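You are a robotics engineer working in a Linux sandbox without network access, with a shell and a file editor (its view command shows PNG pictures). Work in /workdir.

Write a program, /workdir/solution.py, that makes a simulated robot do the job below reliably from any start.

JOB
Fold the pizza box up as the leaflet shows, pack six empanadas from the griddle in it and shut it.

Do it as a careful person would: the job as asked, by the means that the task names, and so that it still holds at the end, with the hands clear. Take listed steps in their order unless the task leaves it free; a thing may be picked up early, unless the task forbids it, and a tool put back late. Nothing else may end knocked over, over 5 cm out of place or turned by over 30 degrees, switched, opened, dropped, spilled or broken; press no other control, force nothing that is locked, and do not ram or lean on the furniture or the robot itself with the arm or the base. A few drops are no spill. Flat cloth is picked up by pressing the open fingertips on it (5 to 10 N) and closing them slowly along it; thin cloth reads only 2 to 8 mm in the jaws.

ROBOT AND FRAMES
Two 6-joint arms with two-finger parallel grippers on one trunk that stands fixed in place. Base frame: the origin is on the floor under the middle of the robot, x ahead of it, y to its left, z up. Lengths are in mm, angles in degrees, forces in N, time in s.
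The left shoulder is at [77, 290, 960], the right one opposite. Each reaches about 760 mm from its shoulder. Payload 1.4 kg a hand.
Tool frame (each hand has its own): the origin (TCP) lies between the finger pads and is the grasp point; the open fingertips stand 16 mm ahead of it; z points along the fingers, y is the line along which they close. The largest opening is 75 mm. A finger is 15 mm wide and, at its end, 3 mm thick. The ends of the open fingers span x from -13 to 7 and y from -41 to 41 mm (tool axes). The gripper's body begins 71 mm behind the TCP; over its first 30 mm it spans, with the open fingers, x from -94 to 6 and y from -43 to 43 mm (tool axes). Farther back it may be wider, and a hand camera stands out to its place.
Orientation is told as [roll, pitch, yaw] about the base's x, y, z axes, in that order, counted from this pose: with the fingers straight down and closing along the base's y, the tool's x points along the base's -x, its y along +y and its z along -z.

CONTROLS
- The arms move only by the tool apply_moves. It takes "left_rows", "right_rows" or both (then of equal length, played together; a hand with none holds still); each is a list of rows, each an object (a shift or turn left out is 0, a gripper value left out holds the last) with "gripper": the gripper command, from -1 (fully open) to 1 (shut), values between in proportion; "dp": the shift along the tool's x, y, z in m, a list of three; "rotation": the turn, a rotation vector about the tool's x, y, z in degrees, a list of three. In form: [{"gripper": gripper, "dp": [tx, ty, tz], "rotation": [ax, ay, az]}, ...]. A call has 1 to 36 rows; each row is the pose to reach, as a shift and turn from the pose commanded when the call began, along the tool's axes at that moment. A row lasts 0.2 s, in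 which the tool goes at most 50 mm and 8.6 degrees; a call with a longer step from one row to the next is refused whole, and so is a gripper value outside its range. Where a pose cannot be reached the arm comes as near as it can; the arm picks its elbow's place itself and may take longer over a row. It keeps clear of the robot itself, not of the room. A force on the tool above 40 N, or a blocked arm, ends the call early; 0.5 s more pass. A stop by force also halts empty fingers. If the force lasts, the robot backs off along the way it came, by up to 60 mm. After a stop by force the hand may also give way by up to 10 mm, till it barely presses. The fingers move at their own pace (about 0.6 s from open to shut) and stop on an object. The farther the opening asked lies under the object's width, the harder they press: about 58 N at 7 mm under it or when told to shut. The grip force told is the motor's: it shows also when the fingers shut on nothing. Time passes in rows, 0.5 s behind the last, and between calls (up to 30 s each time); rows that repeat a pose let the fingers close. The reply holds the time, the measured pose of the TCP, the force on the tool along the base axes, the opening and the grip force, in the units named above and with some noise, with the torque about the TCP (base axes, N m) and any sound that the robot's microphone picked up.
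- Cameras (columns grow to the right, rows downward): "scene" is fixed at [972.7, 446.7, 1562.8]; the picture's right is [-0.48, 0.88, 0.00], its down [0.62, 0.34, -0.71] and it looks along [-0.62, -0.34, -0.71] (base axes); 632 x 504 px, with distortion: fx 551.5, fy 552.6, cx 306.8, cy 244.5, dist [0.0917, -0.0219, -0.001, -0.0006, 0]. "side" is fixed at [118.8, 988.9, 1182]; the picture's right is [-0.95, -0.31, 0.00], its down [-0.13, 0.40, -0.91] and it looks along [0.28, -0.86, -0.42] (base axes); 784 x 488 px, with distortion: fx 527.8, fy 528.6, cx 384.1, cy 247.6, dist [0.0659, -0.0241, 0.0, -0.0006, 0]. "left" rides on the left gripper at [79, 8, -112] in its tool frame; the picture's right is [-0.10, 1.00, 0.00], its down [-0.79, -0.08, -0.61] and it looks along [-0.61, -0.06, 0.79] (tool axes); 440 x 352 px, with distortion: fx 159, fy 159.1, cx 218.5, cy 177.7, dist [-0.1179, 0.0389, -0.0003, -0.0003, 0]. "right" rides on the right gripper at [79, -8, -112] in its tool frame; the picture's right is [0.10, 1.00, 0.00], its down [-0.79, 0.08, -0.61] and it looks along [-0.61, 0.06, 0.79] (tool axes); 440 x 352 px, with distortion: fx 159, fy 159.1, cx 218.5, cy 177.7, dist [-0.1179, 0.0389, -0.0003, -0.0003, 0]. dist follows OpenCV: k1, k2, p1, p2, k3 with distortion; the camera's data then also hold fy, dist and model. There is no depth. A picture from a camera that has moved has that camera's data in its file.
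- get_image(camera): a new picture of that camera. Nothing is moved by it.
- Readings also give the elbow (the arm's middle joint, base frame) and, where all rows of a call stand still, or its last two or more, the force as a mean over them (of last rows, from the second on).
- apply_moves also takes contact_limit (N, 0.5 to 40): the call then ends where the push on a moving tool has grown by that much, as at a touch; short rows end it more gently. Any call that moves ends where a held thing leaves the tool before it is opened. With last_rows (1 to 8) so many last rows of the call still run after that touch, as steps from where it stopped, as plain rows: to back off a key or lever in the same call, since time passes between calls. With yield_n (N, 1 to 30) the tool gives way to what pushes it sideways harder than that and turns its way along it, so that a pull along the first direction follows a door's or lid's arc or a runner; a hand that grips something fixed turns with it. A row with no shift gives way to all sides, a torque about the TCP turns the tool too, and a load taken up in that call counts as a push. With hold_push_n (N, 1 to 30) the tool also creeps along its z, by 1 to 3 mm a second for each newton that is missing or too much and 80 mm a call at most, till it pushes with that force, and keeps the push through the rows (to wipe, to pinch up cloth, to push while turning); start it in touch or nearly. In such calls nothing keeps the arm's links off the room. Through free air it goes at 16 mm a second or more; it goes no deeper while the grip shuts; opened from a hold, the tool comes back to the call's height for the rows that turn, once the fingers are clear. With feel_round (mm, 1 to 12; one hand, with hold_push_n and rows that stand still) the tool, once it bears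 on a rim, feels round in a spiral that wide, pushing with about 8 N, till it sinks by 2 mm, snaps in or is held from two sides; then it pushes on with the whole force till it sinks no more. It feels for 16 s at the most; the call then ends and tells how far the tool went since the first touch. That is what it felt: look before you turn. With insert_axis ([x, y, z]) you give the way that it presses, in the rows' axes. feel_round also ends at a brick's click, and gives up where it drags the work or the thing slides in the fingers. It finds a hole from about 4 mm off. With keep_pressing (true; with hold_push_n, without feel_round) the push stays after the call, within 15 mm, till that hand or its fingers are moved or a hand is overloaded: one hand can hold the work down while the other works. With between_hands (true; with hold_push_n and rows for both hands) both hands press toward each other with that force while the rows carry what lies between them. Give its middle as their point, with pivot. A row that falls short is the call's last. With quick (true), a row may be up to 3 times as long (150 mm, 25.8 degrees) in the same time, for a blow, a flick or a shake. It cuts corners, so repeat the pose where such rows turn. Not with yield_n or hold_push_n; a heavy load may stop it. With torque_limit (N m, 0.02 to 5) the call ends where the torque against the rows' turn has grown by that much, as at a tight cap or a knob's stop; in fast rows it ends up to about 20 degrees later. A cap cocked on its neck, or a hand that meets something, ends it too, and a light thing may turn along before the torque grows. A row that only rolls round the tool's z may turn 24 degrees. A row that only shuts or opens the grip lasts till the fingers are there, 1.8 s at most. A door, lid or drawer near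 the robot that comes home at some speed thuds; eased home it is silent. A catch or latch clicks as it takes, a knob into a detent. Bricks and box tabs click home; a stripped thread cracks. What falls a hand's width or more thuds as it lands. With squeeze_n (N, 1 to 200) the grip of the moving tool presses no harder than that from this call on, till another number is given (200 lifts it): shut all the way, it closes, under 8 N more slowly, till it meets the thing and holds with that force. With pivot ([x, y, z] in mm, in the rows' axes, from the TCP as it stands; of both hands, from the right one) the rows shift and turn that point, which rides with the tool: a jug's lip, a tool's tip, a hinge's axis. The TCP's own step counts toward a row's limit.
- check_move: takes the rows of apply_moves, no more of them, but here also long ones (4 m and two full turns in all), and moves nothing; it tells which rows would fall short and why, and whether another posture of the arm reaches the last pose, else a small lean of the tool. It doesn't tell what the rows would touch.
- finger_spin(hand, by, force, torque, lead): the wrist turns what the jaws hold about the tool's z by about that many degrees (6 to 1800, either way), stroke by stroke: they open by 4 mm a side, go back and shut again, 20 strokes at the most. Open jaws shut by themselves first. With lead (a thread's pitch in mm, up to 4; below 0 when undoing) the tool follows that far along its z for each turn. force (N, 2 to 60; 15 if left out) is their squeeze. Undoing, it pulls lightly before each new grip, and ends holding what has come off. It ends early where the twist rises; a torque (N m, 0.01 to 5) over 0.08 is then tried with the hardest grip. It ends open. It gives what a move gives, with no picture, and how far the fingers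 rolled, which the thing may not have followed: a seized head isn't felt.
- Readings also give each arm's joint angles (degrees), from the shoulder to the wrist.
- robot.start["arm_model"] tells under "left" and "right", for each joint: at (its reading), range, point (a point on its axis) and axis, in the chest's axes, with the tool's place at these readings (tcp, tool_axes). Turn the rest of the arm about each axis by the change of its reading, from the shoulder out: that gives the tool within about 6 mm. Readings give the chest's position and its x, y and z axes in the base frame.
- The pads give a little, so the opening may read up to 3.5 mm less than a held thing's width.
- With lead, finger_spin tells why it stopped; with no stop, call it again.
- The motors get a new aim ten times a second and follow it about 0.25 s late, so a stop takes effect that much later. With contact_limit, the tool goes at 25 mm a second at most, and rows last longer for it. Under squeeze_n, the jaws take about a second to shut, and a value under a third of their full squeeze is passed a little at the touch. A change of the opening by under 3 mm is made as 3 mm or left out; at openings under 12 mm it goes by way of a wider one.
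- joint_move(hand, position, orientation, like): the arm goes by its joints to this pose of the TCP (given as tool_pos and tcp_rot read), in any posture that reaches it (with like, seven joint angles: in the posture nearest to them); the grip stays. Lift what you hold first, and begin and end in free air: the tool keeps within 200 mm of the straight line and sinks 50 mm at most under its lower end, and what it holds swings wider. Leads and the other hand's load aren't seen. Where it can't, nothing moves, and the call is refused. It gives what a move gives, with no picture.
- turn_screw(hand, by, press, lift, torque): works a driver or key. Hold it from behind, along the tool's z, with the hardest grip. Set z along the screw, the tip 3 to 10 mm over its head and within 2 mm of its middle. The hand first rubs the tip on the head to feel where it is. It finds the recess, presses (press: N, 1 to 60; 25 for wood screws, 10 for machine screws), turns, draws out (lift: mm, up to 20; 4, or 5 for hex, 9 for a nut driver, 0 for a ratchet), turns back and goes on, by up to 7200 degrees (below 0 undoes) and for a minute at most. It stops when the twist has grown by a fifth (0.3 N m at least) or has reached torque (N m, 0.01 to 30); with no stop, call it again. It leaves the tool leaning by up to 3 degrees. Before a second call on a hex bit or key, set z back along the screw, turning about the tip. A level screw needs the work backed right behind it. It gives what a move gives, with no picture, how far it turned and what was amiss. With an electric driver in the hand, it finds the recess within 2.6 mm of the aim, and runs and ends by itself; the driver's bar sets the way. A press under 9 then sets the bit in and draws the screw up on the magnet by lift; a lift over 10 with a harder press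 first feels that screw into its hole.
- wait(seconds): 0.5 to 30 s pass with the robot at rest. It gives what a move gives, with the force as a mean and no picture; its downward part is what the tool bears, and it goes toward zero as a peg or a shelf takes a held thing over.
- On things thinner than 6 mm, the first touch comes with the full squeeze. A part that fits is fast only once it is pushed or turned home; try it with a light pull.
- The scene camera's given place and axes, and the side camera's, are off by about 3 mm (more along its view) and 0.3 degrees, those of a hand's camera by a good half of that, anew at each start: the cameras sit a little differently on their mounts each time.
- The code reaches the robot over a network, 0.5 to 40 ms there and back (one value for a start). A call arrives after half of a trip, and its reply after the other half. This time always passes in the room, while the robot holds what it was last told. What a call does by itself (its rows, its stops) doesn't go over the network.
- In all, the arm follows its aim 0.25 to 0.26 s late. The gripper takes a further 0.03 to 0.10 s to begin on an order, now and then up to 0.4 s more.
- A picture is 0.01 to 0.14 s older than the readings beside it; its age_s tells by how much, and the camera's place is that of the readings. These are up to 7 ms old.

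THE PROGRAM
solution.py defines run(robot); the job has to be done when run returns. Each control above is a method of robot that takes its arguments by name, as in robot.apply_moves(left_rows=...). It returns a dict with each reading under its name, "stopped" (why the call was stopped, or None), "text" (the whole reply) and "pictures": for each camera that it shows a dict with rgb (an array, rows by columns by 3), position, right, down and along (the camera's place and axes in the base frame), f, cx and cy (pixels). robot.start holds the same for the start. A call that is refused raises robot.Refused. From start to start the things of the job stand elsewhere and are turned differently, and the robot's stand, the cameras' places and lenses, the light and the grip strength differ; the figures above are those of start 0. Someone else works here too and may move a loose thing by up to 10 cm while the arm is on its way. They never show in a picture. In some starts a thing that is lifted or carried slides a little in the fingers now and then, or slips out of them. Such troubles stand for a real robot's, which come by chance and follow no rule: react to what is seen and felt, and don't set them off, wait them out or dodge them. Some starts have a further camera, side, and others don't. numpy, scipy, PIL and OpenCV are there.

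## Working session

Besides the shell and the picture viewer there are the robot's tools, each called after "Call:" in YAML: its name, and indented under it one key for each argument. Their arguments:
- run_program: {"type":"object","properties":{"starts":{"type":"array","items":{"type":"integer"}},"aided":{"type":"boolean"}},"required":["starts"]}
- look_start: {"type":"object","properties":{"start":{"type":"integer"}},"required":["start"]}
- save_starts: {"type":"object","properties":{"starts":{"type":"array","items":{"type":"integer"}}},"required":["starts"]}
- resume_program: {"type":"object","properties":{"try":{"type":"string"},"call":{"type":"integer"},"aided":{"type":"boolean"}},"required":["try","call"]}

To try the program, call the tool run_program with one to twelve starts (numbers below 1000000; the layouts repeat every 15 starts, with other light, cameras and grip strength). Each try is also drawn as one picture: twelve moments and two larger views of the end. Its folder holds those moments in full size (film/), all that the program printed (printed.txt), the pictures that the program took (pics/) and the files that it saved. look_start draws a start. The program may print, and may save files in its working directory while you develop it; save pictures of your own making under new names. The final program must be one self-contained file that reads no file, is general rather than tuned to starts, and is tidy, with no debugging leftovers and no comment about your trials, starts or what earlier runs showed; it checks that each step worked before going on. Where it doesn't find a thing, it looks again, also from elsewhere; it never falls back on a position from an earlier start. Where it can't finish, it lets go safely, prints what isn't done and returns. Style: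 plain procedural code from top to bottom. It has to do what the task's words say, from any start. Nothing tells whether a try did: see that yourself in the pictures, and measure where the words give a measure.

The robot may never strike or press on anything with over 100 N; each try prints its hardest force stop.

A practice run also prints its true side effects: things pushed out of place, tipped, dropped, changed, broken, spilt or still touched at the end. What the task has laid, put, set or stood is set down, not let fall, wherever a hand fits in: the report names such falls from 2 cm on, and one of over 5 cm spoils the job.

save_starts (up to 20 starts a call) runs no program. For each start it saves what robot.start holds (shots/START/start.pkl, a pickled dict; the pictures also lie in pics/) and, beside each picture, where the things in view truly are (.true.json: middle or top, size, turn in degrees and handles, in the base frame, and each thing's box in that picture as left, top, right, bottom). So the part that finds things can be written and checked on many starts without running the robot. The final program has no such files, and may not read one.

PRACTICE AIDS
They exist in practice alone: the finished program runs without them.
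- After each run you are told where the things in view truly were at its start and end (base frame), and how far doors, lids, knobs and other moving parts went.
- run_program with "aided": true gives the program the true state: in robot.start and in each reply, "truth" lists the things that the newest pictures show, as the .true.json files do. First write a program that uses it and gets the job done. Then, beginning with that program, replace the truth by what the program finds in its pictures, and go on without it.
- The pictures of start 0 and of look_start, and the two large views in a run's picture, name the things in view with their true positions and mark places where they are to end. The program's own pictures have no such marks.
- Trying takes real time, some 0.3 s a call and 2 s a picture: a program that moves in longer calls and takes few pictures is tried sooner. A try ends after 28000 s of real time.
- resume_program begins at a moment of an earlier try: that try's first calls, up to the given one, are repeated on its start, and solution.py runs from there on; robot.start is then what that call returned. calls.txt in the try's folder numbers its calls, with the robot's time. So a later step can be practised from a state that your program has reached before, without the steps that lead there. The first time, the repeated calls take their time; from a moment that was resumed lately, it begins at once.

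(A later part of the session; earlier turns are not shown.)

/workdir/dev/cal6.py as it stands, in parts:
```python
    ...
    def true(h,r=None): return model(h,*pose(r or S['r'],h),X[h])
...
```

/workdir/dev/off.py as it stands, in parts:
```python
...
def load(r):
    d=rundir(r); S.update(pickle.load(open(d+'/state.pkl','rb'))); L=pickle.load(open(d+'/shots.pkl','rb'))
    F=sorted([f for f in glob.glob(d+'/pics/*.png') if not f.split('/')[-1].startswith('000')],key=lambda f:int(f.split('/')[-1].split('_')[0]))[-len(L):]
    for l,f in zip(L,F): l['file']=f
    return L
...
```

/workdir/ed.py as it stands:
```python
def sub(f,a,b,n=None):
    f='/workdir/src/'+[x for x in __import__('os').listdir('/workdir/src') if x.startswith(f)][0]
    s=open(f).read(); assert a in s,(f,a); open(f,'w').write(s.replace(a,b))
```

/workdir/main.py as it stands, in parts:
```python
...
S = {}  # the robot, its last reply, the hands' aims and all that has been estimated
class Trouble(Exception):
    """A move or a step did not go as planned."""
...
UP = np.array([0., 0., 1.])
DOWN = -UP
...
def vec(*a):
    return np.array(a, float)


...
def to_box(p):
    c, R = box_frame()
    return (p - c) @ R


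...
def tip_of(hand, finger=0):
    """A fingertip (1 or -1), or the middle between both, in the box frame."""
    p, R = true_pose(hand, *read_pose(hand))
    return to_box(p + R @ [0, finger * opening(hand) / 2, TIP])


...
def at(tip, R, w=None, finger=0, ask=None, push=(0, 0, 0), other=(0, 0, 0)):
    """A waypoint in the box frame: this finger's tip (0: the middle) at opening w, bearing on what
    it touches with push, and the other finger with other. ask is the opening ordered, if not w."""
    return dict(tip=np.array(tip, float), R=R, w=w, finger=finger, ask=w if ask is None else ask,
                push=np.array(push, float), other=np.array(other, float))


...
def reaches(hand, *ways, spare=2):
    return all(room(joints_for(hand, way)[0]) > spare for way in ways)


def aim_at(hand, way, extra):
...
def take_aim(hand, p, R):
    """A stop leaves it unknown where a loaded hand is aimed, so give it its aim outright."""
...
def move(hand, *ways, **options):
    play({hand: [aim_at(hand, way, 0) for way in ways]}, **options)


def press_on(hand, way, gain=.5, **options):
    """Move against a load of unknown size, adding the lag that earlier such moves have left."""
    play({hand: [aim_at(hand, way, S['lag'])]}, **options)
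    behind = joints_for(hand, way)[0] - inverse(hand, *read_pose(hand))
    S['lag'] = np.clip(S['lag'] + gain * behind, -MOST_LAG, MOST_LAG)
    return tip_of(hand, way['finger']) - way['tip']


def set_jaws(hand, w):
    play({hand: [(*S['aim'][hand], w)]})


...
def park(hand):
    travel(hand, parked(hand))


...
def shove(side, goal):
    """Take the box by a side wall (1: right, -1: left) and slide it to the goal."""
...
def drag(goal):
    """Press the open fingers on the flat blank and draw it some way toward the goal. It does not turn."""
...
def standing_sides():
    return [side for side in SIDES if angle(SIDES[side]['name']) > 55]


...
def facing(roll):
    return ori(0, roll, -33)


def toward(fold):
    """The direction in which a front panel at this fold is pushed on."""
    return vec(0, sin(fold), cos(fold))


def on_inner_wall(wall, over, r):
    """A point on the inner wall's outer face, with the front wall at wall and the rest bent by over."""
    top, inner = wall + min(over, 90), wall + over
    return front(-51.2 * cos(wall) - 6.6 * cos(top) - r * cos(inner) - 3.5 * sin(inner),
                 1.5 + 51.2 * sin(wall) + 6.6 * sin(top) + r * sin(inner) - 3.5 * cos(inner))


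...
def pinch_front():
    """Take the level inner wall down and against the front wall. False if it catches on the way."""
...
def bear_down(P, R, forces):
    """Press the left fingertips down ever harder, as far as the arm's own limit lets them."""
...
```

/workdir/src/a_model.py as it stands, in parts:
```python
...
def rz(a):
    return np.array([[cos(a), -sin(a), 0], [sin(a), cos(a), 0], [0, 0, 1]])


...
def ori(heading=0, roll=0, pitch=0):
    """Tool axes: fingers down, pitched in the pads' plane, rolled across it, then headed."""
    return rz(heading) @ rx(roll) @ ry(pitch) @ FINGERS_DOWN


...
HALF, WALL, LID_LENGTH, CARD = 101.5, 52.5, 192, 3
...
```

```bash
cd /workdir && python3 - <<'EOF'
from ed import sub
sub('f_',"press_on('right', at(on_inner_wall(wall, 10, 38), R, w, 1, push=3 * toward(wall + 10)), step=8)",
         "press_on('right', at(on_inner_wall(wall, 10, 35), R, w, 1, push=3 * toward(wall + 10)), step=8)")
sub('f_','''    for over, roll, w in ((30, 45, 35), (50, 42, 53), (70, 36, 60), (90, 30, 60)):
        press_on('right', at(on_inner_wall(90, over, 41), facing(roll), w, 1, push=5 * toward(90 + over)), step=8)
    if tip_of('right', 1)[2] > 70 or not pinch_front():
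''','''    for over, r, roll, w in ((20, 35, 45, 25), (32, 37, 45, 35), (42, 38, 44, 44), (52, 39, 42, 53), (70, 41, 36, 60), (90, 41, 30, 60)):
        way = at(on_inner_wall(90, over, r), facing(roll), w, 1, push=5 * toward(90 + over))
        if abs(press_on('right', way, .4, step=8)[2]) > 15:
            raise Trouble('the finger is not on the inner wall')
    if not pinch_front():
''')
sub('f_','''        move('left', *[at(P, R, 0, push=force * DOWN) for force in forces])
    except Trouble:
        take_aim('right', *grip)
        take_aim('left', *aim_at('left', at(P, R, 0, push=12 * DOWN), 0)[:2])
''','''        move('left', *[at(P, R, 0, push=force * DOWN) for force in forces], carry_on=lambda: False)
    except Trouble:
        take_aim('right', *grip)
        take_aim('left', *aim_at('left', at(tip_of('left'), R, 0, push=3 * DOWN), 0)[:2])
''')
sub('f_','''            if S['clicks'] >= 2:
                set_jaws('right', 26)
                bear_down(P, A, np.linspace(24, 33, 20))
                move('left', at(P, A, 0), at(P + 30 * UP, A, 0), at((70, 20, 130), A, 0), step=25)
                move('right', at(tip_of('right') + 90 * UP, facing(0), 30), step=15)
                return
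            move('left', at(P, A, 0, push=DOWN))
''','''            sunk = vec(*P[:2], max(47, tip_of('left')[2]))
            move('left', at(P, A, 0, push=DOWN))
            if S['clicks'] >= 2:
                set_jaws('right', 26)
                bear_down(sunk, A, np.r_[6, 12, 18, np.linspace(24, 33, 10), [33] * 12])
                move('left', at(P, A, 0), at(P + 30 * UP, A, 0), at((70, 20, 130), A, 0), step=25)
                move('right', at(tip_of('right') + 90 * UP, facing(0), 30), step=15)
                return
''')
sub('i_','''            raise Trouble('the lid does not stay shut')
''','''            raise Trouble('the lid does not stay shut')
        park('right')
''')
EOF
./build; awk '/MARK fold_front/{f=1} /MARK fold_lid_flaps/{f=0} f' runs/112_start22/log.txt | grep -E '^(>>|==|!!)' | cut -c1-130 | uniq | head -90
```

```text
>> look t562/961 box 393,210,4 err [-1.  5. -1.]  
== bring_to [384.  75.   4.] 
== shove 1 [384.  75.   4.] 
>> look t578/985 box 383,80,4 err [-1.  4. -0.]  
>> look t583/992 box 383,79,4 err [-1.  3. -0.]  
== crack 0 right lid wing 
>> look t599/1014 box 383,78,4 err [-1.  3. -0.]  
== crack 0 right lid wing 
>> look t613/1037 box 380,77,5 err [-1.  3. -0.]  
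== raise_flap [384.  75.   4.] 0 0 right lid wing 
>> look t628/1059 box 373,74,6 err [-1.  3. -1.]  
== raise_flap [384.  75.   4.] 55 7 right lid wing 
>> look t654/1112 box 375,73,4 err [-1.  2. -0.]  
== squeeze 165 right lid wing 
>> look t677/1148 box 373,73,4 err [-2.  3. -0.]  
== bring_to [414.  75.   0.] 
== shove 1 [414.  75.   0.] 
!! shove out of reach of the left arm
== back_off 
>> look t693/1169 box 372,74,4 err [-1.  4. -0.]  
== shove 1 [414.  75.   0.] 
!! shove out of reach of the left arm
== back_off 
>> look t710/1189 box 373,74,4 err [-1.  4. -0.]  
== shove 1 [414.  75.   0.] 
!! shove out of reach of the left arm
== back_off 
>> look t726/1209 box 372,74,4 err [-2.  4. -0.]  
== shove 1 [414.  75.   0.] 
!! shove out of reach of the left arm
== back_off 
>> look t742/1235 box 372,74,4 err [-1.  4. -0.]  
== shove 1 [414.  75.   0.] 
!! shove out of reach of the left arm
== back_off 
>> look t758/1254 box 372,74,4 err [-1.  4. -0.] RW 89(92) 
== shove 1 [414.  75.   0.] 
!! shove out of reach of the left arm
== back_off 
>> look t774/1276 box 371,74,4 err [-1.  4. -0.] RW 89(92) 
== shove 1 [414.  75.   0.] 
!! shove out of reach of the left arm
== back_off 
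>> look t791/1298 box 373,74,4 err [-1.  4. -0.] RW 89(92) 
== shove 1 [414.  75.   0.] 
!! shove out of reach of the left arm
== back_off 
>> look t807/1320 box 373,74,4 err [-2.  4. -0.]  
!! bring_to the box could not be slid to its place
== back_off 
>> look t826/1336 box 373,75,4 err [-2.  5. -0.]  
== bring_to [384.  75.   4.] 
>> look t831/1343 box 373,73,4 err [-2.  3. -0.]  
== bring_to [414.  75.   0.] 
== shove 1 [414.  75.   0.] 
!! shove out of reach of the left arm
== back_off 
>> look t846/1364 box 373,74,4 err [-1.  4. -0.] RW 89(92) 
== shove 1 [414.  75.   0.] 
!! shove out of reach of the left arm
== back_off 
>> look t863/1385 box 374,74,4 err [-1.  4. -0.]  
== shove 1 [414.  75.   0.] 
>> look t880/1415 box 416,79,-0 err [-1.  5. -0.]  
>> look t886/1423 box 416,77,-0 err [-1.  3. -0.]  
== crack 0 left lid wing 
>> look t901/1447 box 416,77,-0 err [-1.  3.  1.]  
== crack 0 left lid wing 
>> look t915/1468 box 418,77,-1 err [-0.  3.  0.]  
== raise_flap [414.  75.   0.] 0 0 left lid wing 
>> look t930/1495 box 428,79,-2 err [-0.  4.  0.]  
== raise_flap [414.  75.   0.] 55 7 left lid wing 
>> look t957/1558 box 414,77,0 err [-1.  3.  0.]  
== squeeze 165 left lid wing 
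>> look t979/1595 box 414,77,0 err [-1.  4.  0.]  
>> look t985/1603 box 414,76,0 err [-1.  3.  0.]  
== crack 0 lid flap 
>> look t999/1630 box 416,71,0 err [-0.  2.  0.]  
== crack 0 lid flap 
>> look t1011/1652 box 416,68,0 err [-1.  3.  0.]  
== raise_flap [384.  75.   4.] 0 0 lid flap 
>> look t1026/1682 box 388,63,4 err [-1.  4.  0.]  
== raise_flap [384.  75.   4.] 13 7 lid flap 
>> look t1050/1742 box 385,69,4 err [-1.  3.  0.] RW 95(92) 
```

```bash
cd /workdir && python3 - <<'EOF'
from ed import sub
sub('e_','''def shove(side, goal):
    """Take the box by a side wall (1: right, -1: left) and slide it to the goal."""
    shift, turn = to_box(vec(*goal[:2], S['x'][2])), goal[2] - S['x'][3]
    P, R = vec(side * HALF, 60, 28), ori(-90)
    Q, A = shift + rz(turn) @ P, rz(turn) @ R
''','''def shove(goal):
    """Take the box by the handier side wall and slide it to the goal."""
    shift, turn, R = to_box(vec(*goal[:2], S['x'][2])), rz(goal[2] - S['x'][3]), ori(-90)

    def awkward(P):
        ends = [at(tip + z * UP, axes) for tip, axes in ((P, R), (shift + turn @ P, turn @ R)) for z in (0, 75)]
        return abs(max(S['x'][0], goal[0]) + P[0] - 420) + 200 * (not reaches('left', *ends, spare=0))

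    P = min((vec(side * HALF, 60, 28) for side in standing_sides()), key=awkward)
    Q, A = shift + turn @ P, turn @ R
''')
sub('e_','''        sides = standing_sides()
        if (abs(S['x'][[0, 1, 3]] - goal) <= (slack if sides else (20, 40, 180))).all():
            return
        try:
            if sides:
                shove(min(sides, key=lambda s: abs(max(S['x'][0], goal[0]) + s * HALF - 420)), goal)
            else:
                drag(goal)
''','''        if (abs(S['x'][[0, 1, 3]] - goal) <= (slack if standing_sides() else (20, 40, 180))).all():
            return
        try:
            if standing_sides():
                shove(goal)
            else:
                drag(goal)
''')
EOF
./build; ./dry 111_start1 to_work_place fold_ears fold_front fold_lid_flaps pack shut_lid 2>&1 | tail -12 | cut -c1-200; ls shots/4 shots/4/pics; cat src/a_model.py
```

```text
[   1.  242. -224.    5.] [-45. -48.] 62.0 (np.float64(2.0), 15)
[   1.  242. -301.    5.] [-45.   2.] 62 (np.float64(2.0), 15)
[   1.  345. -224.    5.] [-45.  52.] 62.0 (np.float64(2.0), -30)
[   1.  345. -301.    5.] [ 45. -48.] 62 (np.float64(2.0), -30)
[   1.  447. -224.    5.] [45.  2.] 62.0 (np.float64(2.0), -30)
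[   1.  447. -301.    5.] [45. 52.] 62 (np.float64(2.0), -30)
pack calls 274, 569 s, pictures 54 box [387.  58.   3.]
shut_lid calls 308, 673 s, pictures 57 box [387.  58.   3.]
fold_ears:1172/fold_ear:1146/sweep_ear:1129 gap 24 [array([  73., -130.,   43.]), array([ -76., -188.,   24.])]
fold_ears:1172/fold_ear:1146/sweep_ear:1131 gap 23 [array([  76., -139.,   44.]), array([ -76., -188.,   24.])]
fold_ears:1174/fold_ear:1146/sweep_ear:1128 shelf 8 [array([399., 261., 757.]), array([256.,  53., 780.])]
fold_front:1342/crease_front:1226/nudge_left_side:1208 gap 22 [array([-97.,  57.,  52.]), array([ -21., -126.,   25.])]
shots/4:
pics
start.pkl

shots/4/pics:
000_left.json
000_left.png
000_left.true.json
000_right.json
000_right.png
000_right.true.json
000_scene.json
000_scene.png
000_scene.true.json
000_side.json
000_side.png
000_side.true.json
"""Fold a flat pizza box, pack six empanadas from the griddle in it and shut it.

Lengths are in mm, angles in degrees, forces in N. The box frame has its origin on the table under
the middle of the box's base, u toward its right side, v toward its lid and z up.
"""
import re

import cv2
import numpy as np
from scipy.spatial.transform import Rotation

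S = {}  # the robot, its last reply, the hands' aims and all that has been estimated


class Trouble(Exception):
    """A move or a step did not go as planned."""


# ---------------------------------------------------------------- geometry

UP = np.array([0., 0., 1.])
DOWN = -UP
FINGERS_DOWN = np.diag([-1., 1., -1.])


def sin(a):
    return np.sin(np.radians(a))


def cos(a):
    return np.cos(np.radians(a))


def atan(y, x):
    return np.degrees(np.arctan2(y, x))


def vec(*a):
    return np.array(a, float)


def unit(a):
    return a / np.maximum(np.linalg.norm(a, axis=-1, keepdims=True), 1e-9)


def rx(a):
    return np.array([[1, 0, 0], [0, cos(a), -sin(a)], [0, sin(a), cos(a)]])


def ry(a):
    return np.array([[cos(a), 0, sin(a)], [0, 1, 0], [-sin(a), 0, cos(a)]])


def rz(a):
    return np.array([[cos(a), -sin(a), 0], [sin(a), cos(a), 0], [0, 0, 1]])


def turned(rotvec):
    return Rotation.from_rotvec(rotvec, degrees=True).as_matrix()


def turn_of(R):
    return Rotation.from_matrix(R).as_rotvec(degrees=True)


def ori(heading=0, roll=0, pitch=0):
    """Tool axes: fingers down, pitched in the pads' plane, rolled across it, then headed."""
    return rz(heading) @ rx(roll) @ ry(pitch) @ FINGERS_DOWN


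# ---------------------------------------------------------------- the arms

HANDS = ('left', 'right')
SIGN = {'left': -1, 'right': 1}
SHOULDER = {'left': vec(60, 300, 960), 'right': vec(60, -300, 960)}
UPPER_ARM, FOREARM, WRIST_TO_TCP = 264, 252.2, vec(44, 0, 166.3)
LOW, HIGH = vec(-148, -88, 25, -88, 2, -118), vec(173, 118, 175, 88, 178, 118)
SPRING = np.radians(vec(80, 80, 80, 10, 10, 10))  # N m a degree
MOST_LAG = 11  # a joint that lags much more counts as blocked
TIP = 16       # from the TCP to the fingertips


def links(hand, q):
    """The TCP, the tool's axes, and a point and the axis of each joint."""
    m = SIGN[hand]
    A = rz(m * q[0])
    shoulder = SHOULDER[hand] + 20 * A[:, 0]
    elbow = shoulder + UPPER_ARM * (A @ ry(q[1]))[:, 2]
    wrist = elbow + FOREARM * (A @ ry(q[1] + q[2] - 13.75))[:, 2]
    B = A @ ry(q[1] + q[2] + q[3])
    knuckle = wrist + 74 * B[:, 2]
    R = B @ rx(m * (q[4] - 90)) @ rz(m * q[5])
    points = np.array([SHOULDER[hand], shoulder, elbow, wrist, knuckle, knuckle])
    axes = np.array([m * UP, A[:, 1], A[:, 1], A[:, 1], m * B[:, 0], m * R[:, 2]])
    return knuckle + R @ WRIST_TO_TCP, R, points, axes


def forward(hand, q):
    return links(hand, q)[:2]


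def inverse(hand, p, R):
    m = SIGN[hand]
    d = p - R @ WRIST_TO_TCP - SHOULDER[hand]
    azimuth = atan(d[1], d[0])
    L = rz(-azimuth) @ R
    side = -np.degrees(np.arcsin(np.clip(L[1, 2], -1, 1)))
    dip = atan(L[0, 2], L[2, 2]) % 360
    rest = (ry(dip) @ rx(side)).T @ L
    r, z = np.hypot(d[0], d[1]) - 20 - 74 * sin(dip), d[2] - 74 * cos(dip)
    bend = (r * r + z * z - UPPER_ARM ** 2 - FOREARM ** 2) / (2 * UPPER_ARM * FOREARM)
    bend = np.degrees(np.arccos(np.clip(bend, -1, 1)))
    lift = atan(r, z) - atan(FOREARM * sin(bend), UPPER_ARM + FOREARM * cos(bend))
    return vec(m * azimuth, lift, bend + 13.75, dip - lift - bend - 13.75, 90 + m * side,
               m * atan(rest[1, 0], rest[0, 0]))


def room(q):
    """Degrees left to the nearest joint limit."""
    return min((q - LOW).min(), (HIGH - q).min())


def lag_for(hand, q, force, torque):
    """How far the soft joints must be driven past q to bear on something like this."""
    p, _, points, axes = links(hand, q)
    return (np.cross(axes, (p - points) / 1000) @ force + axes @ torque) / SPRING


# ---------------------------------------------------------------- the box

def rectangle(u0, u1, v0, v1):
    return [(u0, v0), (u1, v0), (u1, v1), (u0, v1)]


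def mirrored(outline, su, sv=1):
    return [(su * u, sv * v) for u, v in outline]


HALF, WALL, LID_LENGTH, CARD = 101.5, 52.5, 192, 3
EAR = [(104.5, 98.2), (151.5, 98.2), (151.5, 138), (141.5, 158.5), (104.5, 158.5)]
WING = [(97.1, 157), (113.6, 166.6), (125, 178), (133, 190), (141, 207), (141, 324), (97.1, 342)]
SIDE = rectangle(HALF, 153.3, -98.2, 98.2)
PANELS = {  # parent, a point and the axis of the crease, outline in the flat blank
    'base': (None, (0, 0), (1, 0), rectangle(-HALF, HALF, -HALF, HALF)),
    'left side': ('base', (-HALF, 0), (0, 1), mirrored(SIDE, -1)),
    'right side': ('base', (HALF, 0), (0, -1), SIDE),
    'left front ear': ('left side', (-128, -98.2), (-1, 0), mirrored(EAR, -1, -1)),
    'right front ear': ('right side', (128, -98.2), (-1, 0), mirrored(EAR, 1, -1)),
    'left back ear': ('left side', (-128, 98.2), (1, 0), mirrored(EAR, -1)),
    'right back ear': ('right side', (128, 98.2), (1, 0), EAR),
    'front wall': ('base', (0, -HALF), (-1, 0), rectangle(-102.7, 102.7, -152.7, -HALF)),
    'wall top': ('front wall', (0, -152.7), (-1, 0), rectangle(-99.5, 99.5, -159.3, -152.7)),
    'inner wall': ('wall top', (0, -159.3), (-1, 0),
                   [(-96.5, -209.5), (96.5, -209.5), (99, -159.3), (-99, -159.3)]),
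    'back wall': ('base', (0, HALF), (1, 0), rectangle(-HALF, HALF, HALF, 154)),
    'lid': ('back wall', (0, 154), (1, 0), rectangle(-97.1, 97.1, 154, 346)),
    'left lid wing': ('lid', (-97.1, 250), (0, 1), mirrored(WING, -1)),
    'right lid wing': ('lid', (97.1, 250), (0, -1), WING),
    'lid flap': ('lid', (0, 346), (1, 0), [(-93, 346), (93, 346), (81, 390.3), (-81, 390.3)]),
}
NAMES = list(PANELS)
CREASES = NAMES[1:]


def carried_by(name):
    """This panel and all that hang on it."""
    return [name] + [n for child in CREASES if PANELS[child][0] == name for n in carried_by(child)]


def crease_along(name, a, b):
    """The crease of this panel, or of a child of it, on which the line a-b lies."""
    for crease in CREASES:
        parent, point, axis, _ = PANELS[crease]
        normal = vec(-axis[1], axis[0])
        if name in (crease, parent) and max(abs((a - point) @ normal), abs((b - point) @ normal)) < .5:
            return crease
    return None


def slab_and_rim(name):
    """A panel's bounding planes, which of them are white, and points on the rims of its faces."""
    corners = np.array(PANELS[name][3], float)
    planes, white, rim = [[0, 0, 1, CARD / 2], [0, 0, -1, CARD / 2]], [True, True], []
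    for a, b in zip(corners, np.roll(corners, -1, 0)):
        length, t = np.linalg.norm(b - a), unit(b - a)
        n = vec(t[1], -t[0]) * np.sign(vec(t[1], -t[0]) @ (a - corners.mean(0)))
        crease = crease_along(name, a, b)
        planes.append([*n, 0, n @ a])
        white.append(crease is not None)
        for s in np.linspace(4, length - 4, int(length / 6.5)) if length > 12 else ():
            p = a + s * t
            if not (p[1] < -209 and 36 < abs(p[0]) < 76):  # the tabs stand out here
                rim += [[*p, z, *t, 0, NAMES.index(name), NAMES.index(crease or 'base')]
                        for z in (CARD / 2, -CARD / 2)]
    return np.array(planes), np.array(white), np.array(rim)


SLABS = {name: slab_and_rim(name) for name in NAMES}
RIM = np.vstack([SLABS[name][2] for name in NAMES])
```

Call:
look_start:
  start: 4

```text
clock: 0.0
left_tool_pos: [306.7, 131.8, 952.7]
left_tcp_rot: [-0.4, -0.1, -0.1]
left_wrist_force: [0.3, -0.4, -0.5]
left_torque: [-0.01, 0.02, -0.06]
left_gripper_width: 74.9
left_grasp_force: 0.0
left_joint angles: [29.9, 14.0, 0.0, 95.0, 70.8, 89.7, 29.8]
left_elbow: [132.9, 257.9, 1216.1]
right_tool_pos: [271.2, -449.1, 1008.7]
right_tcp_rot: [-0.8, -0.1, -0.2]
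right_wrist_force: [-0.1, -0.2, -0.3]
right_torque: [-0.03, -0.01, -0.01]
right_gripper_width: 74.9
right_grasp_force: 0.0
right_joint angles: [-30.0, 4.9, 0.0, 92.9, 81.7, 90.6, -29.8]
right_elbow: [96.8, -320.9, 1223.1]
chest position: [0.1, -0.1, 959.8]
chest axes: [[1.0, -0.0002, 0.0], [0.0002, 1.0, 0.0], [0.0, 0.0, 1.0]]
pictures: runs/118_start4/pics/000_scene.png, runs/118_start4/pics/000_right.png, runs/118_start4/pics/000_left.png, runs/118_start4/pics/000_side.png
```

```bash
cd /workdir && python3 - <<'EOF'
import json,glob
for s in range(15):
    T={}
    for f in glob.glob('shots/%d/pics/*.true.json'%s):
        d=json.load(open(f)); d=d if isinstance(d,list) else d.get('things',d)
        for t in d:
            if t['name'] in('griddle','empanada','pizza box'): T[(t['name'],tuple(t['centre'][:2]))]=t
    g=[t for k,t in T.items() if k[0]=='griddle']; e=sorted(k[1] for k in T if k[0]=='empanada'); b=[t for k,t in T.items() if k[0]=='pizza box']
    print(s,'box',b[0]['centre'][:2],b[0]['yaw'],'griddle',g[0]['centre'][:2],g[0]['yaw'],g[0].get('size'),'emp x',e[0][0],e[-1][0],'y',min(p[1] for p in e),max(p[1] for p in e))
    if s==4: print(e,[t['yaw'] for k,t in T.items() if k[0]=='empanada'],g[0])
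EOF
```

```text
Traceback (most recent call last):
  File "<stdin>", line 9, in <module>
IndexError: list index out of range
```

View /workdir/runs/118_start4/pics/000_scene.png

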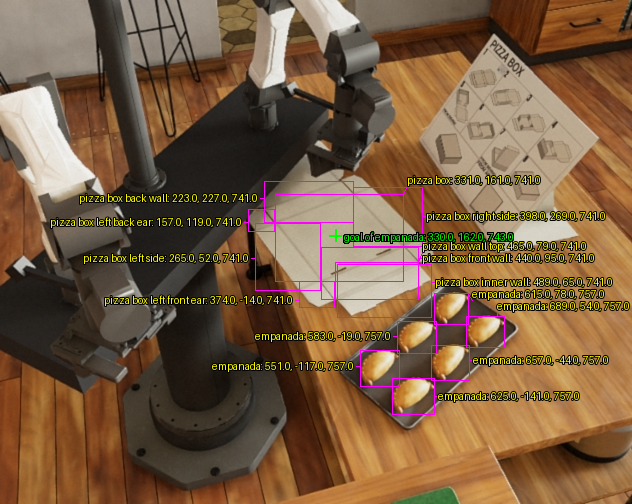

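View /workdir/runs/118_start4/pics/000_side.png

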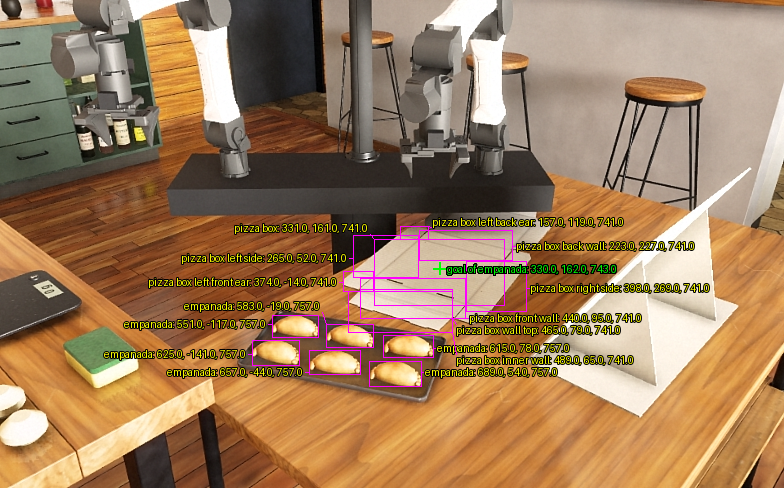

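```bash
cd /workdir && python3 - <<'EOF'
import json,glob
for s in range(15):
    T={}
    for f in glob.glob('shots/%d/pics/*.true.json'%s):
        d=json.load(open(f)); d=d if isinstance(d,list) else d.get('things',d)
        for t in d:
            if t['name'] in('griddle','empanada','pizza box'): T[(t['name'],tuple(t['centre'][:2]))]=t
    g=[t for k,t in T.items() if k[0]=='griddle']; e=sorted(k[1] for k in T if k[0]=='empanada'); b=[t for k,t in T.items() if k[0]=='pizza box']
    if not(g and e and b): print(s,len(g),len(e),len(b),e); continue
    print(s,'box',b[0]['centre'][:2],b[0]['yaw'],'griddle',g[0]['centre'][:2],g[0]['yaw'],g[0].get('size'),'emp x',e[0][0],e[-1][0],'y',min(p[1] for p in e),max(p[1] for p in e))
    if s==4: print(e,[t['yaw'] for k,t in T.items() if k[0]=='empanada'],g[0])
EOF
```

```text
0 0 6 1 [(352.0, -185.0), (356.0, -107.0), (454.0, -190.0), (459.0, -112.0), (557.0, -196.0), (562.0, -118.0)]
1 0 6 1 [(384.0, -292.0), (415.0, -364.0), (479.0, -252.0), (510.0, -324.0), (574.0, -211.0), (605.0, -283.0)]
2 box [396.0, 88.0] 26.0 griddle [348.0, -255.0] -85.0 [170.0, 320.0, 10.0] emp x 242.0 454.0 y -301.0 -205.0
3 box [389.0, 212.0] -5.0 griddle [468.0, -162.0] -96.0 [170.0, 320.0, 10.0] emp x 362.0 574.0 y -209.0 -112.0
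4 0 6 1 [(551.0, -117.0), (583.0, -19.0), (615.0, 78.0), (625.0, -141.0), (657.0, -44.0), (689.0, 54.0)]
5 box [398.0, 165.0] -4.0 griddle [430.0, -197.0] 66.0 [170.0, 320.0, 10.0] emp x 320.0 539.0 y -276.0 -120.0
6 box [408.0, 156.0] 8.0 griddle [461.0, -168.0] -91.0 [170.0, 320.0, 10.0] emp x 358.0 565.0 y -207.0 -125.0
7 box [421.0, 233.0] -3.0 griddle [455.0, -211.0] 25.0 [170.0, 320.0, 10.0] emp x 375.0 532.0 y -321.0 -101.0
8 0 6 1 [(344.0, -145.0), (346.0, -223.0), (447.0, -142.0), (449.0, -220.0), (550.0, -139.0), (552.0, -217.0)]
9 0 6 1 [(428.0, -252.0), (432.0, -174.0), (531.0, -257.0), (535.0, -180.0), (634.0, -263.0), (638.0, -185.0)]
10 0 6 1 [(448.0, -228.0), (453.0, -306.0), (551.0, -221.0), (556.0, -299.0), (654.0, -215.0), (659.0, -293.0)]
11 box [351.0, 110.0] 27.0 griddle [398.0, -234.0] 73.0 [170.0, 320.0, 10.0] emp x 288.0 507.0 y -303.0 -169.0
12 box [374.0, 173.0] -11.0 griddle [382.0, -151.0] -89.0 [170.0, 320.0, 10.0] emp x 279.0 486.0 y -190.0 -109.0
13 box [534.0, 131.0] 20.0 griddle [504.0, -248.0] -88.0 [170.0, 320.0, 10.0] emp x 400.0 608.0 y -288.0 -205.0
14 box [398.0, 209.0] 14.0 griddle [537.0, -183.0] -107.0 [170.0, 320.0, 10.0] emp x 428.0 647.0 y -249.0 -114.0
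```

```bash
cd /workdir && cat src/b_sight.py
```

```text
# ---------------------------------------------------------------- what is estimated
# One Kalman filter holds the box's pose, its creases' angles, the arms' errors and the errors of
# the cameras' mounts. Every picture of the box improves all of them.

def layout():
    """Each part's slice of the state, and the spread of all before anything is seen."""
    arm = [2] * 6 + [.1, .1, .8, .8] + [4] * 3 + [.5] * 3 + [1.3] * 3 + [.2] * 3
    parts = {'box': [8, 8, 8, 1.5], 'creases': [.2] * len(CREASES), 'left': arm, 'right': arm,
             'scene': [3] * 3 + [.3] * 3, 'side': [3] * 3 + [.3] * 3,
             'shake': [.6] * 3 + [.15] * 3 + [.3]}
    ends = np.cumsum([len(part) for part in parts.values()])
    slices = {name: slice(end - len(parts[name]), end) for name, end in zip(parts, ends)}
    return slices, np.concatenate(list(parts.values()))


PART, SPREAD = layout()
CREASE = {name: PART['creases'].start + i for i, name in enumerate(CREASES)}
ROUGH_TABLE = 740


def angle(name):
    return S['x'][CREASE[name]]


def box_frame(x=None):
    x = S['x'] if x is None else x
    return x[:3], rz(x[3])


def to_box(p):
    c, R = box_frame()
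    return (p - c) @ R


def believe(index, value, spread):
    """Forget what was known of these entries of the state and start from this."""
    index = np.arange(len(SPREAD))[index]
    S['x'][index] = value
    S['cov'][index, :] = S['cov'][:, index] = 0
    S['cov'][index, index] = np.square(spread)


def true_pose(hand, p, R, x=None):
    """Where the tool is when it reads p, R: from the joints' offsets, their sag and the arm's seat."""
    e = (S['x'] if x is None else x)[PART[hand]]
    q = inverse(hand, p, R)
    _, _, points, axes = links(hand, q)
    middles = np.vstack([(points[1:4] + points[2:5]) / 2, points[4] + 70 * R[:, 2]])
    weights = np.outer(vec(1.3, 1, .8, .9) * 9.81e-3, DOWN)
    loads = [np.cross(middles[k:] - points[k + 1], weights[k:]).sum(0) @ axes[k + 1] for k in range(4)]
    p, R = forward(hand, q + e[:6] + np.r_[0, loads * e[6:10], 0])
    seat = turned(e[13:16])
    return seat @ (p - SHOULDER[hand]) + SHOULDER[hand] + e[10:13], seat @ R


def reading_for(hand, p, R):
    """What the tool must read to be truly at p, R."""
    a, A = p, R
    for _ in range(3):
        b, B = true_pose(hand, a, A)
        a, A = a + p - b, R @ B.T @ A
    return a, A


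def read_pose(hand):
    reply = S['reply']
    R = Rotation.from_euler('xyz', reply[hand + '_tcp_rot'], degrees=True).as_matrix() @ FINGERS_DOWN
    return np.array(reply[hand + '_tool_pos'], float), R


def opening(hand):
    return S['reply'][hand + '_gripper_width']


def tip_of(hand, finger=0):
    """A fingertip (1 or -1), or the middle between both, in the box frame."""
    p, R = true_pose(hand, *read_pose(hand))
    return to_box(p + R @ [0, finger * opening(hand) / 2, TIP])


def panel_frames(x):
    """For each panel, the turn and shift that take it from the flat blank to where it is."""
    c, R = box_frame(x)
    frames = {'base': (R, c + UP * CARD / 2)}
    for name in CREASES:
        parent, point, axis, _ = PANELS[name]
        fold, p = turned(vec(*axis, 0) * x[CREASE[name]]), vec(*point, 0)
        R, t = frames[parent]
        frames[name] = (R @ fold, t + R @ (p - fold @ p))
    return frames


# ---------------------------------------------------------------- pictures

def shot_of(name, picture):
    """A picture, with how white and how brown its pixels are and where the own hand hides the view."""
    rgb = picture['rgb'].astype(np.float32)
    shot = dict(name=name, picture=picture, rgb=rgb, white=rgb[..., 2] - .4 * rgb[..., 0],
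                brown=1 - (rgb[..., 2] + 8) / (rgb[..., 0] + 8), clear=np.ones(rgb.shape[:2], np.float32))
    u, _, vt = np.linalg.svd(np.c_[picture['right'], picture['down'], picture['along']])
    shot['told'] = (np.array(picture['position'], float), u @ vt)
    if name in HANDS:
        p, R = shot['tool'] = read_pose(name)
        w = opening(name) / 2
        outline = [(x, s * y, z) for s in (-1, 1) for x, y, z in
                   ((10, w + 7, 20), (-10, w + 7, 20), (10, w + 32, -55), (10, 50, -60), (10, 60, -100), (0, 45, -140))]
        pixels, _ = project(shot, shot['told'], p + np.array(outline) @ R.T)
        cv2.fillConvexPoly(shot['clear'], cv2.convexHull(np.clip(pixels, -999, 999).astype(np.int32)), 0)
    shot['clear'][:3] = shot['clear'][-3:] = shot['clear'][:, :3] = shot['clear'][:, -3:] = 0
    return shot


def snap(name):
    return shot_of(name, S['robot'].get_image(camera=name)['pictures'][name])


def camera_of(shot, x):
    """The camera's true place and axes."""
    name, (c, A) = shot['name'], shot['told']
    e = x[PART[name]][-6:]
    if name in HANDS:
        (p0, R0), (p, R) = shot['tool'], true_pose(name, *shot['tool'], x)
        c, A = p + R @ (R0.T @ (c - p0) + e[:3]), R @ turned(e[3:]) @ R0.T @ A
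    else:
        c, A = c + e[:3], turned(e[3:]) @ A
    shake = x[PART['shake']]
    return c + shake[:3], turned(shake[3:6]) @ A


def project(shot, camera, points):
    """Pixels of these points, and which of them lie before the lens."""
    picture = shot['picture']
    d = (points - camera[0]) @ camera[1]
    depth = np.maximum(d[..., 2], 1)
    x, y = d[..., 0] / depth, d[..., 1] / depth
    ahead = x * x + y * y < 4.8
    r2 = np.minimum(x * x + y * y, 4.8)
    k1, k2, p1, p2, k3 = picture.get('dist', [0] * 5)
    k = 1 + r2 * (k1 + r2 * (k2 + r2 * k3))
    column = picture['f'] * (x * k + 2 * p1 * x * y + p2 * (r2 + 2 * x * x)) + picture['cx']
    row = picture.get('fy', picture['f']) * (y * k + p1 * (r2 + 2 * y * y) + 2 * p2 * x * y) + picture['cy']
    return np.stack([column, row], -1), ahead & (d[..., 2] > 1)


def lookup(image, pixels):
    grid = np.clip(pixels, -9, 9999).astype(np.float32)
    if grid.size == 0:
        return np.zeros(grid.shape[:-1])
    if grid.ndim == 2:
        return cv2.remap(image, grid[None], None, cv2.INTER_LINEAR)[0]
    return cv2.remap(image, grid, None, cv2.INTER_LINEAR)


def cast(frames, eye, rays):
    """How far each ray gets, whether it ends on white card, and on which panel and plane."""
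    reach, white, struck = np.full(len(rays), 1e9), np.zeros(len(rays), bool), np.full((len(rays), 2), -1)
    for index, name in enumerate(NAMES):
        (R, t), (planes, whites, _) = frames[name], SLABS[name]
        normals = planes[:, :3] @ R.T
        slope = rays @ normals.T
        way = (planes[:, 3] - normals @ (eye - t)) / np.where(abs(slope) < 1e-9, 1e-9, slope)
        entries = np.where(slope < 0, way, -1e9)
        plane, entry = entries.argmax(1), entries.max(1)
        hit = (entry < np.where(slope < 0, 1e9, way).min(1)) & (entry > 0) & (entry < reach)
        reach[hit], white[hit] = entry[hit], whites[plane[hit]]
        struck[hit, 0], struck[hit, 1] = index, plane[hit]
    return reach, white, struck


def outline_in(shot, x, panels, camera=None):
    """Rim points where the picture should show white card beside a cut edge or the table."""
    camera, frames = camera or camera_of(shot, x), panel_frames(x)
    crease = RIM[:, 7].astype(int)
    bent = (crease == 0) | (x[PART['creases']][crease - 1] > 25)
    rim = RIM[bent & np.isin(RIM[:, 6], [NAMES.index(name) for name in panels])]
    panel = rim[:, 6].astype(int)
    R, t = (np.array([frames[name][k] for name in NAMES])[panel] for k in (0, 1))
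    points, along = np.einsum('nij,nj->ni', R, rim[:, :3]) + t, np.einsum('nij,nj->ni', R, rim[:, 3:6])
    pixels, ahead = project(shot, camera, points)
    keep = ahead & (lookup(shot['clear'], pixels) > .9)
    rim, panel, points, along, pixels = rim[keep], panel[keep], points[keep], along[keep], pixels[keep]
    distance = np.linalg.norm(points - camera[0], axis=1)
    ray = unit(points - camera[0])
    across = unit(np.cross(along, ray))
    beside = across * .8 / shot['picture']['f']
    reach, white, struck = cast(frames, camera[0], np.vstack([ray, ray + beside, ray - beside]))
    n = len(points)
    plus, minus = white[n:2 * n], white[2 * n:]
    face = np.where(plus[:, None], struck[n:2 * n], struck[2 * n:])
    far_rim = (face[:, 0] == panel) & (face[:, 1] == (rim[:, 2] > 0))
    keep = (reach[:n] > distance - 1.5) & (plus != minus) & ~far_rim & (abs((ray * along).sum(1)) < .96)
    across = np.where(plus[:, None], -across, across)
    tangent = unit(project(shot, camera, points + along)[0] - pixels)
    normal = np.c_[-tangent[:, 1], tangent[:, 0]]
    normal *= np.sign(((project(shot, camera, points + across)[0] - pixels) * normal).sum(1))[:, None]
    return dict(points=points[keep], along=along[keep], across=across[keep], pixels=pixels[keep],
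                normal=normal[keep], panel=panel[keep])


def edges_near(shot, seen, span):
    """For each point: the offset of the best step from white to brown within span, and its height."""
    offsets = np.arange(-span - 3, span + 3.01, .5)
    grid = seen['pixels'][:, None] + seen['normal'][:, None] * offsets[:, None]
    white, brown, clear = (lookup(shot[key], grid) for key in ('white', 'brown', 'clear'))
    step = white[:, 4:-8] - white[:, 8:-4]
    browner = np.maximum(brown[:, 8:-4], brown[:, 11:-1]) - brown[:, 1:-11]
    score = np.where((browner > .07) & (clear[:, 6:-6] > .9), step, 0) * (1 - .4 * (offsets[6:-6] / span) ** 2)
    k = np.clip(score.argmax(1), 1, step.shape[1] - 2)
    rows = np.arange(len(k))
    before, peak, after = step[rows, k - 1], step[rows, k], step[rows, k + 1]
    fine = np.clip(.5 * (before - after) / np.minimum(before - 2 * peak + after, -1e-6), -1, 1)
    found = (score[rows, k] > 0) & (peak >= before) & (peak >= after)
    return offsets[6:-6][k] + .5 * fine, np.where(found, peak, 0)


def sensitivity(shot, x, seen):
    """How far each point moves along its normal in the picture for each entry of the state."""
    camera, frames, points = camera_of(shot, x), panel_frames(x), seen['points']
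    g = np.stack([((project(shot, camera, points + d)[0] - seen['pixels']) * seen['normal']).sum(1)
                  for d in np.eye(3) * .1], 1) / .1
    H = np.zeros((len(points), len(x)))
    H[:, :3], H[:, 3] = g, np.radians((g * np.cross(UP, points - x[:3])).sum(1))
    for name in CREASES:
        (R, t), (_, point, axis, _) = frames[name], PANELS[name]
        moved = np.isin(seen['panel'], [NAMES.index(n) for n in carried_by(name)])
        swing = np.cross(R @ vec(*axis, 0), points - t - R @ vec(*point, 0))
        H[:, CREASE[name]] = moved * np.radians((g * swing).sum(1))
    by_camera = -np.c_[g, np.radians(np.cross(points - camera[0], g))]
    for i in range(PART[shot['name']].start, PART[shot['name']].stop):
        c, A = camera_of(shot, x + .01 * np.eye(len(x))[i])
        H[:, i] = by_camera @ np.r_[c - camera[0], turn_of(A @ camera[1].T)] / .01
    H[:, PART['shake']] = np.c_[by_camera, np.ones(len(points))]
    return H


def fit(shot, panels=NAMES):
    """Improve the state by one picture. Returns how many rim points were found, and of how many."""
    believe(PART['shake'], 0, SPREAD[PART['shake']])
    prior, information = S['x'].copy(), np.linalg.inv(S['cov'])
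    x, cov, span = prior, S['cov'], None
    for settled in range(-6, 2):
        seen = outline_in(shot, x, panels)
        if len(seen['points']) < 8:
            return 0, 0
        H = sensitivity(shot, x, seen)
        if span is None:
            span = np.clip(2.5 * np.percentile(np.sqrt(((H @ cov) * H).sum(1)), 80), 3, 26).round()
        offset, height = edges_near(shot, seen, span)
        weight, change, scale = (height > 10) / .8 ** 2, np.zeros(len(x)), max(.6, span / 6)
        miss = offset + .3 - x[-1]
        for softer in (3, 2, 1, 1):
            W = weight / (1 + ((miss - H @ change) / (softer * scale)) ** 2) / max(1, scale) ** 2
            cov = np.linalg.inv(information + H.T @ (W[:, None] * H))
            change = cov @ (H.T @ (W * miss) - information @ (x - prior))
        x = x + change
        found = (height > 10) & (abs(miss - H @ change) < 1.2)
        if span == 3 and abs(H @ change).max() < 1:
            break
        span = max(3, round(span * .6))
    hidden = ~found & (lookup(shot['rgb'][..., 0], seen['pixels'] - 3 * seen['normal']) < 55)
    found, of = int(found.sum()), int((~hidden).sum())
    if found >= .4 * of:
        S['x'], S['cov'] = x, cov
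    believe(PART['shake'], 0, SPREAD[PART['shake']])
    return found, of


# ---------------------------------------------------------------- the table from above

CELL, MAP_CORNER, MAP_SIZE = 2.5, vec(40, -620), (380, 560)
GRID = np.stack(np.meshgrid(*(MAP_CORNER[k] + CELL * np.arange(MAP_SIZE[k]) for k in (0, 1)), indexing='ij'), -1)


def from_above(shot, key, height, grid=GRID):
    """A picture's layer laid on the level plane at this height over the table, and where it shows that."""
    points = np.dstack([grid, np.full(grid.shape[:2], S['x'][2] + height)])
    pixels, ahead = project(shot, camera_of(shot, S['x']), points)
    return lookup(shot[key], pixels), ahead & (lookup(shot['clear'], pixels) > .9)


def on_map(image, points):
    cells = np.rint((points[..., :2] - MAP_CORNER) / CELL).astype(int)
    return image[np.clip(cells[..., 0], 0, MAP_SIZE[0] - 1), np.clip(cells[..., 1], 0, MAP_SIZE[1] - 1)]


def search_pose(shots, panels, reach, swing, step):
    """Try the box all over this range of places and turns, and believe the best."""
    x = S['x']
    line = np.arange(-reach, reach + .1, step)
    shifts = np.stack(np.meshgrid(line, line), -1).reshape(-1, 1, 2).astype(np.float32)
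    turns = np.arange(-swing, swing + .1, step / 4)
    score = np.zeros((len(turns), len(shifts)))
    for shot in shots:
        white, shown = from_above(shot, 'white', CARD)
        white = cv2.GaussianBlur(np.clip(white, 0, 70), None, .5 * step / CELL)
        white[~shown] = np.nan
        eye = camera_of(shot, x)[0]
        seen = outline_in(shot, x, panels)
        level = np.flatnonzero(abs(seen['along'][:, 2]) < .3)
        level = level[::1 + len(level) // 110]
        if len(level) == 0:
            continue
        points, out = seen['points'][level], np.cross(UP, seen['along'][level])
        out *= np.sign(((project(shot, (eye, camera_of(shot, x)[1]), points + out)[0] - seen['pixels'][level])
                        * seen['normal'][level]).sum(1))[:, None]
        parallax = ((eye[2] - x[2] - CARD) / np.maximum(eye[2] - points[:, 2], 20))[:, None]
        for i, turn in enumerate(turns):
            centred = (points - x[:3]) @ rz(turn).T + x[:3] - eye
            spots = eye[:2] + (centred[:, :2] + shifts) * parallax
            aside = step * (out @ rz(turn).T)[:, :2]
            drop = on_map(white, spots - aside) - on_map(white, spots + aside)
            score[i] += np.nansum(np.clip(drop, -20, 40) - 6, 1)
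    score -= 40 * (np.linalg.norm(shifts[:, 0], axis=1) / reach + abs(turns)[:, None] / swing)
    i, k = np.unravel_index(score.argmax(), score.shape)
    believe([0, 1, 3], np.r_[x[:2] + shifts[k, 0], x[3] + turns[i]], [step * .6, step * .6, step / 6])


def search_crease(shots, name, low, high, panels):
    """Try a crease at every angle of this range, and believe the best."""
    x, cameras = S['x'].copy(), [camera_of(shot, S['x']) for shot in shots]
    angles, scores = np.arange(low, high + .1, 2.5), []
    for a in angles:
        x[CREASE[name]], score = a, 0
        for shot, camera in zip(shots, cameras):
            seen = outline_in(shot, x, panels, camera)
            if len(seen['points']):
                offset, height = edges_near(shot, seen, 3)
                score += (np.clip(height / 25, 0, 1) * np.exp(-(offset / 2) ** 2) - .3).sum()
        scores.append(score)
    believe(CREASE[name], angles[np.argmax(scores)], 3)
    return max(scores)
```

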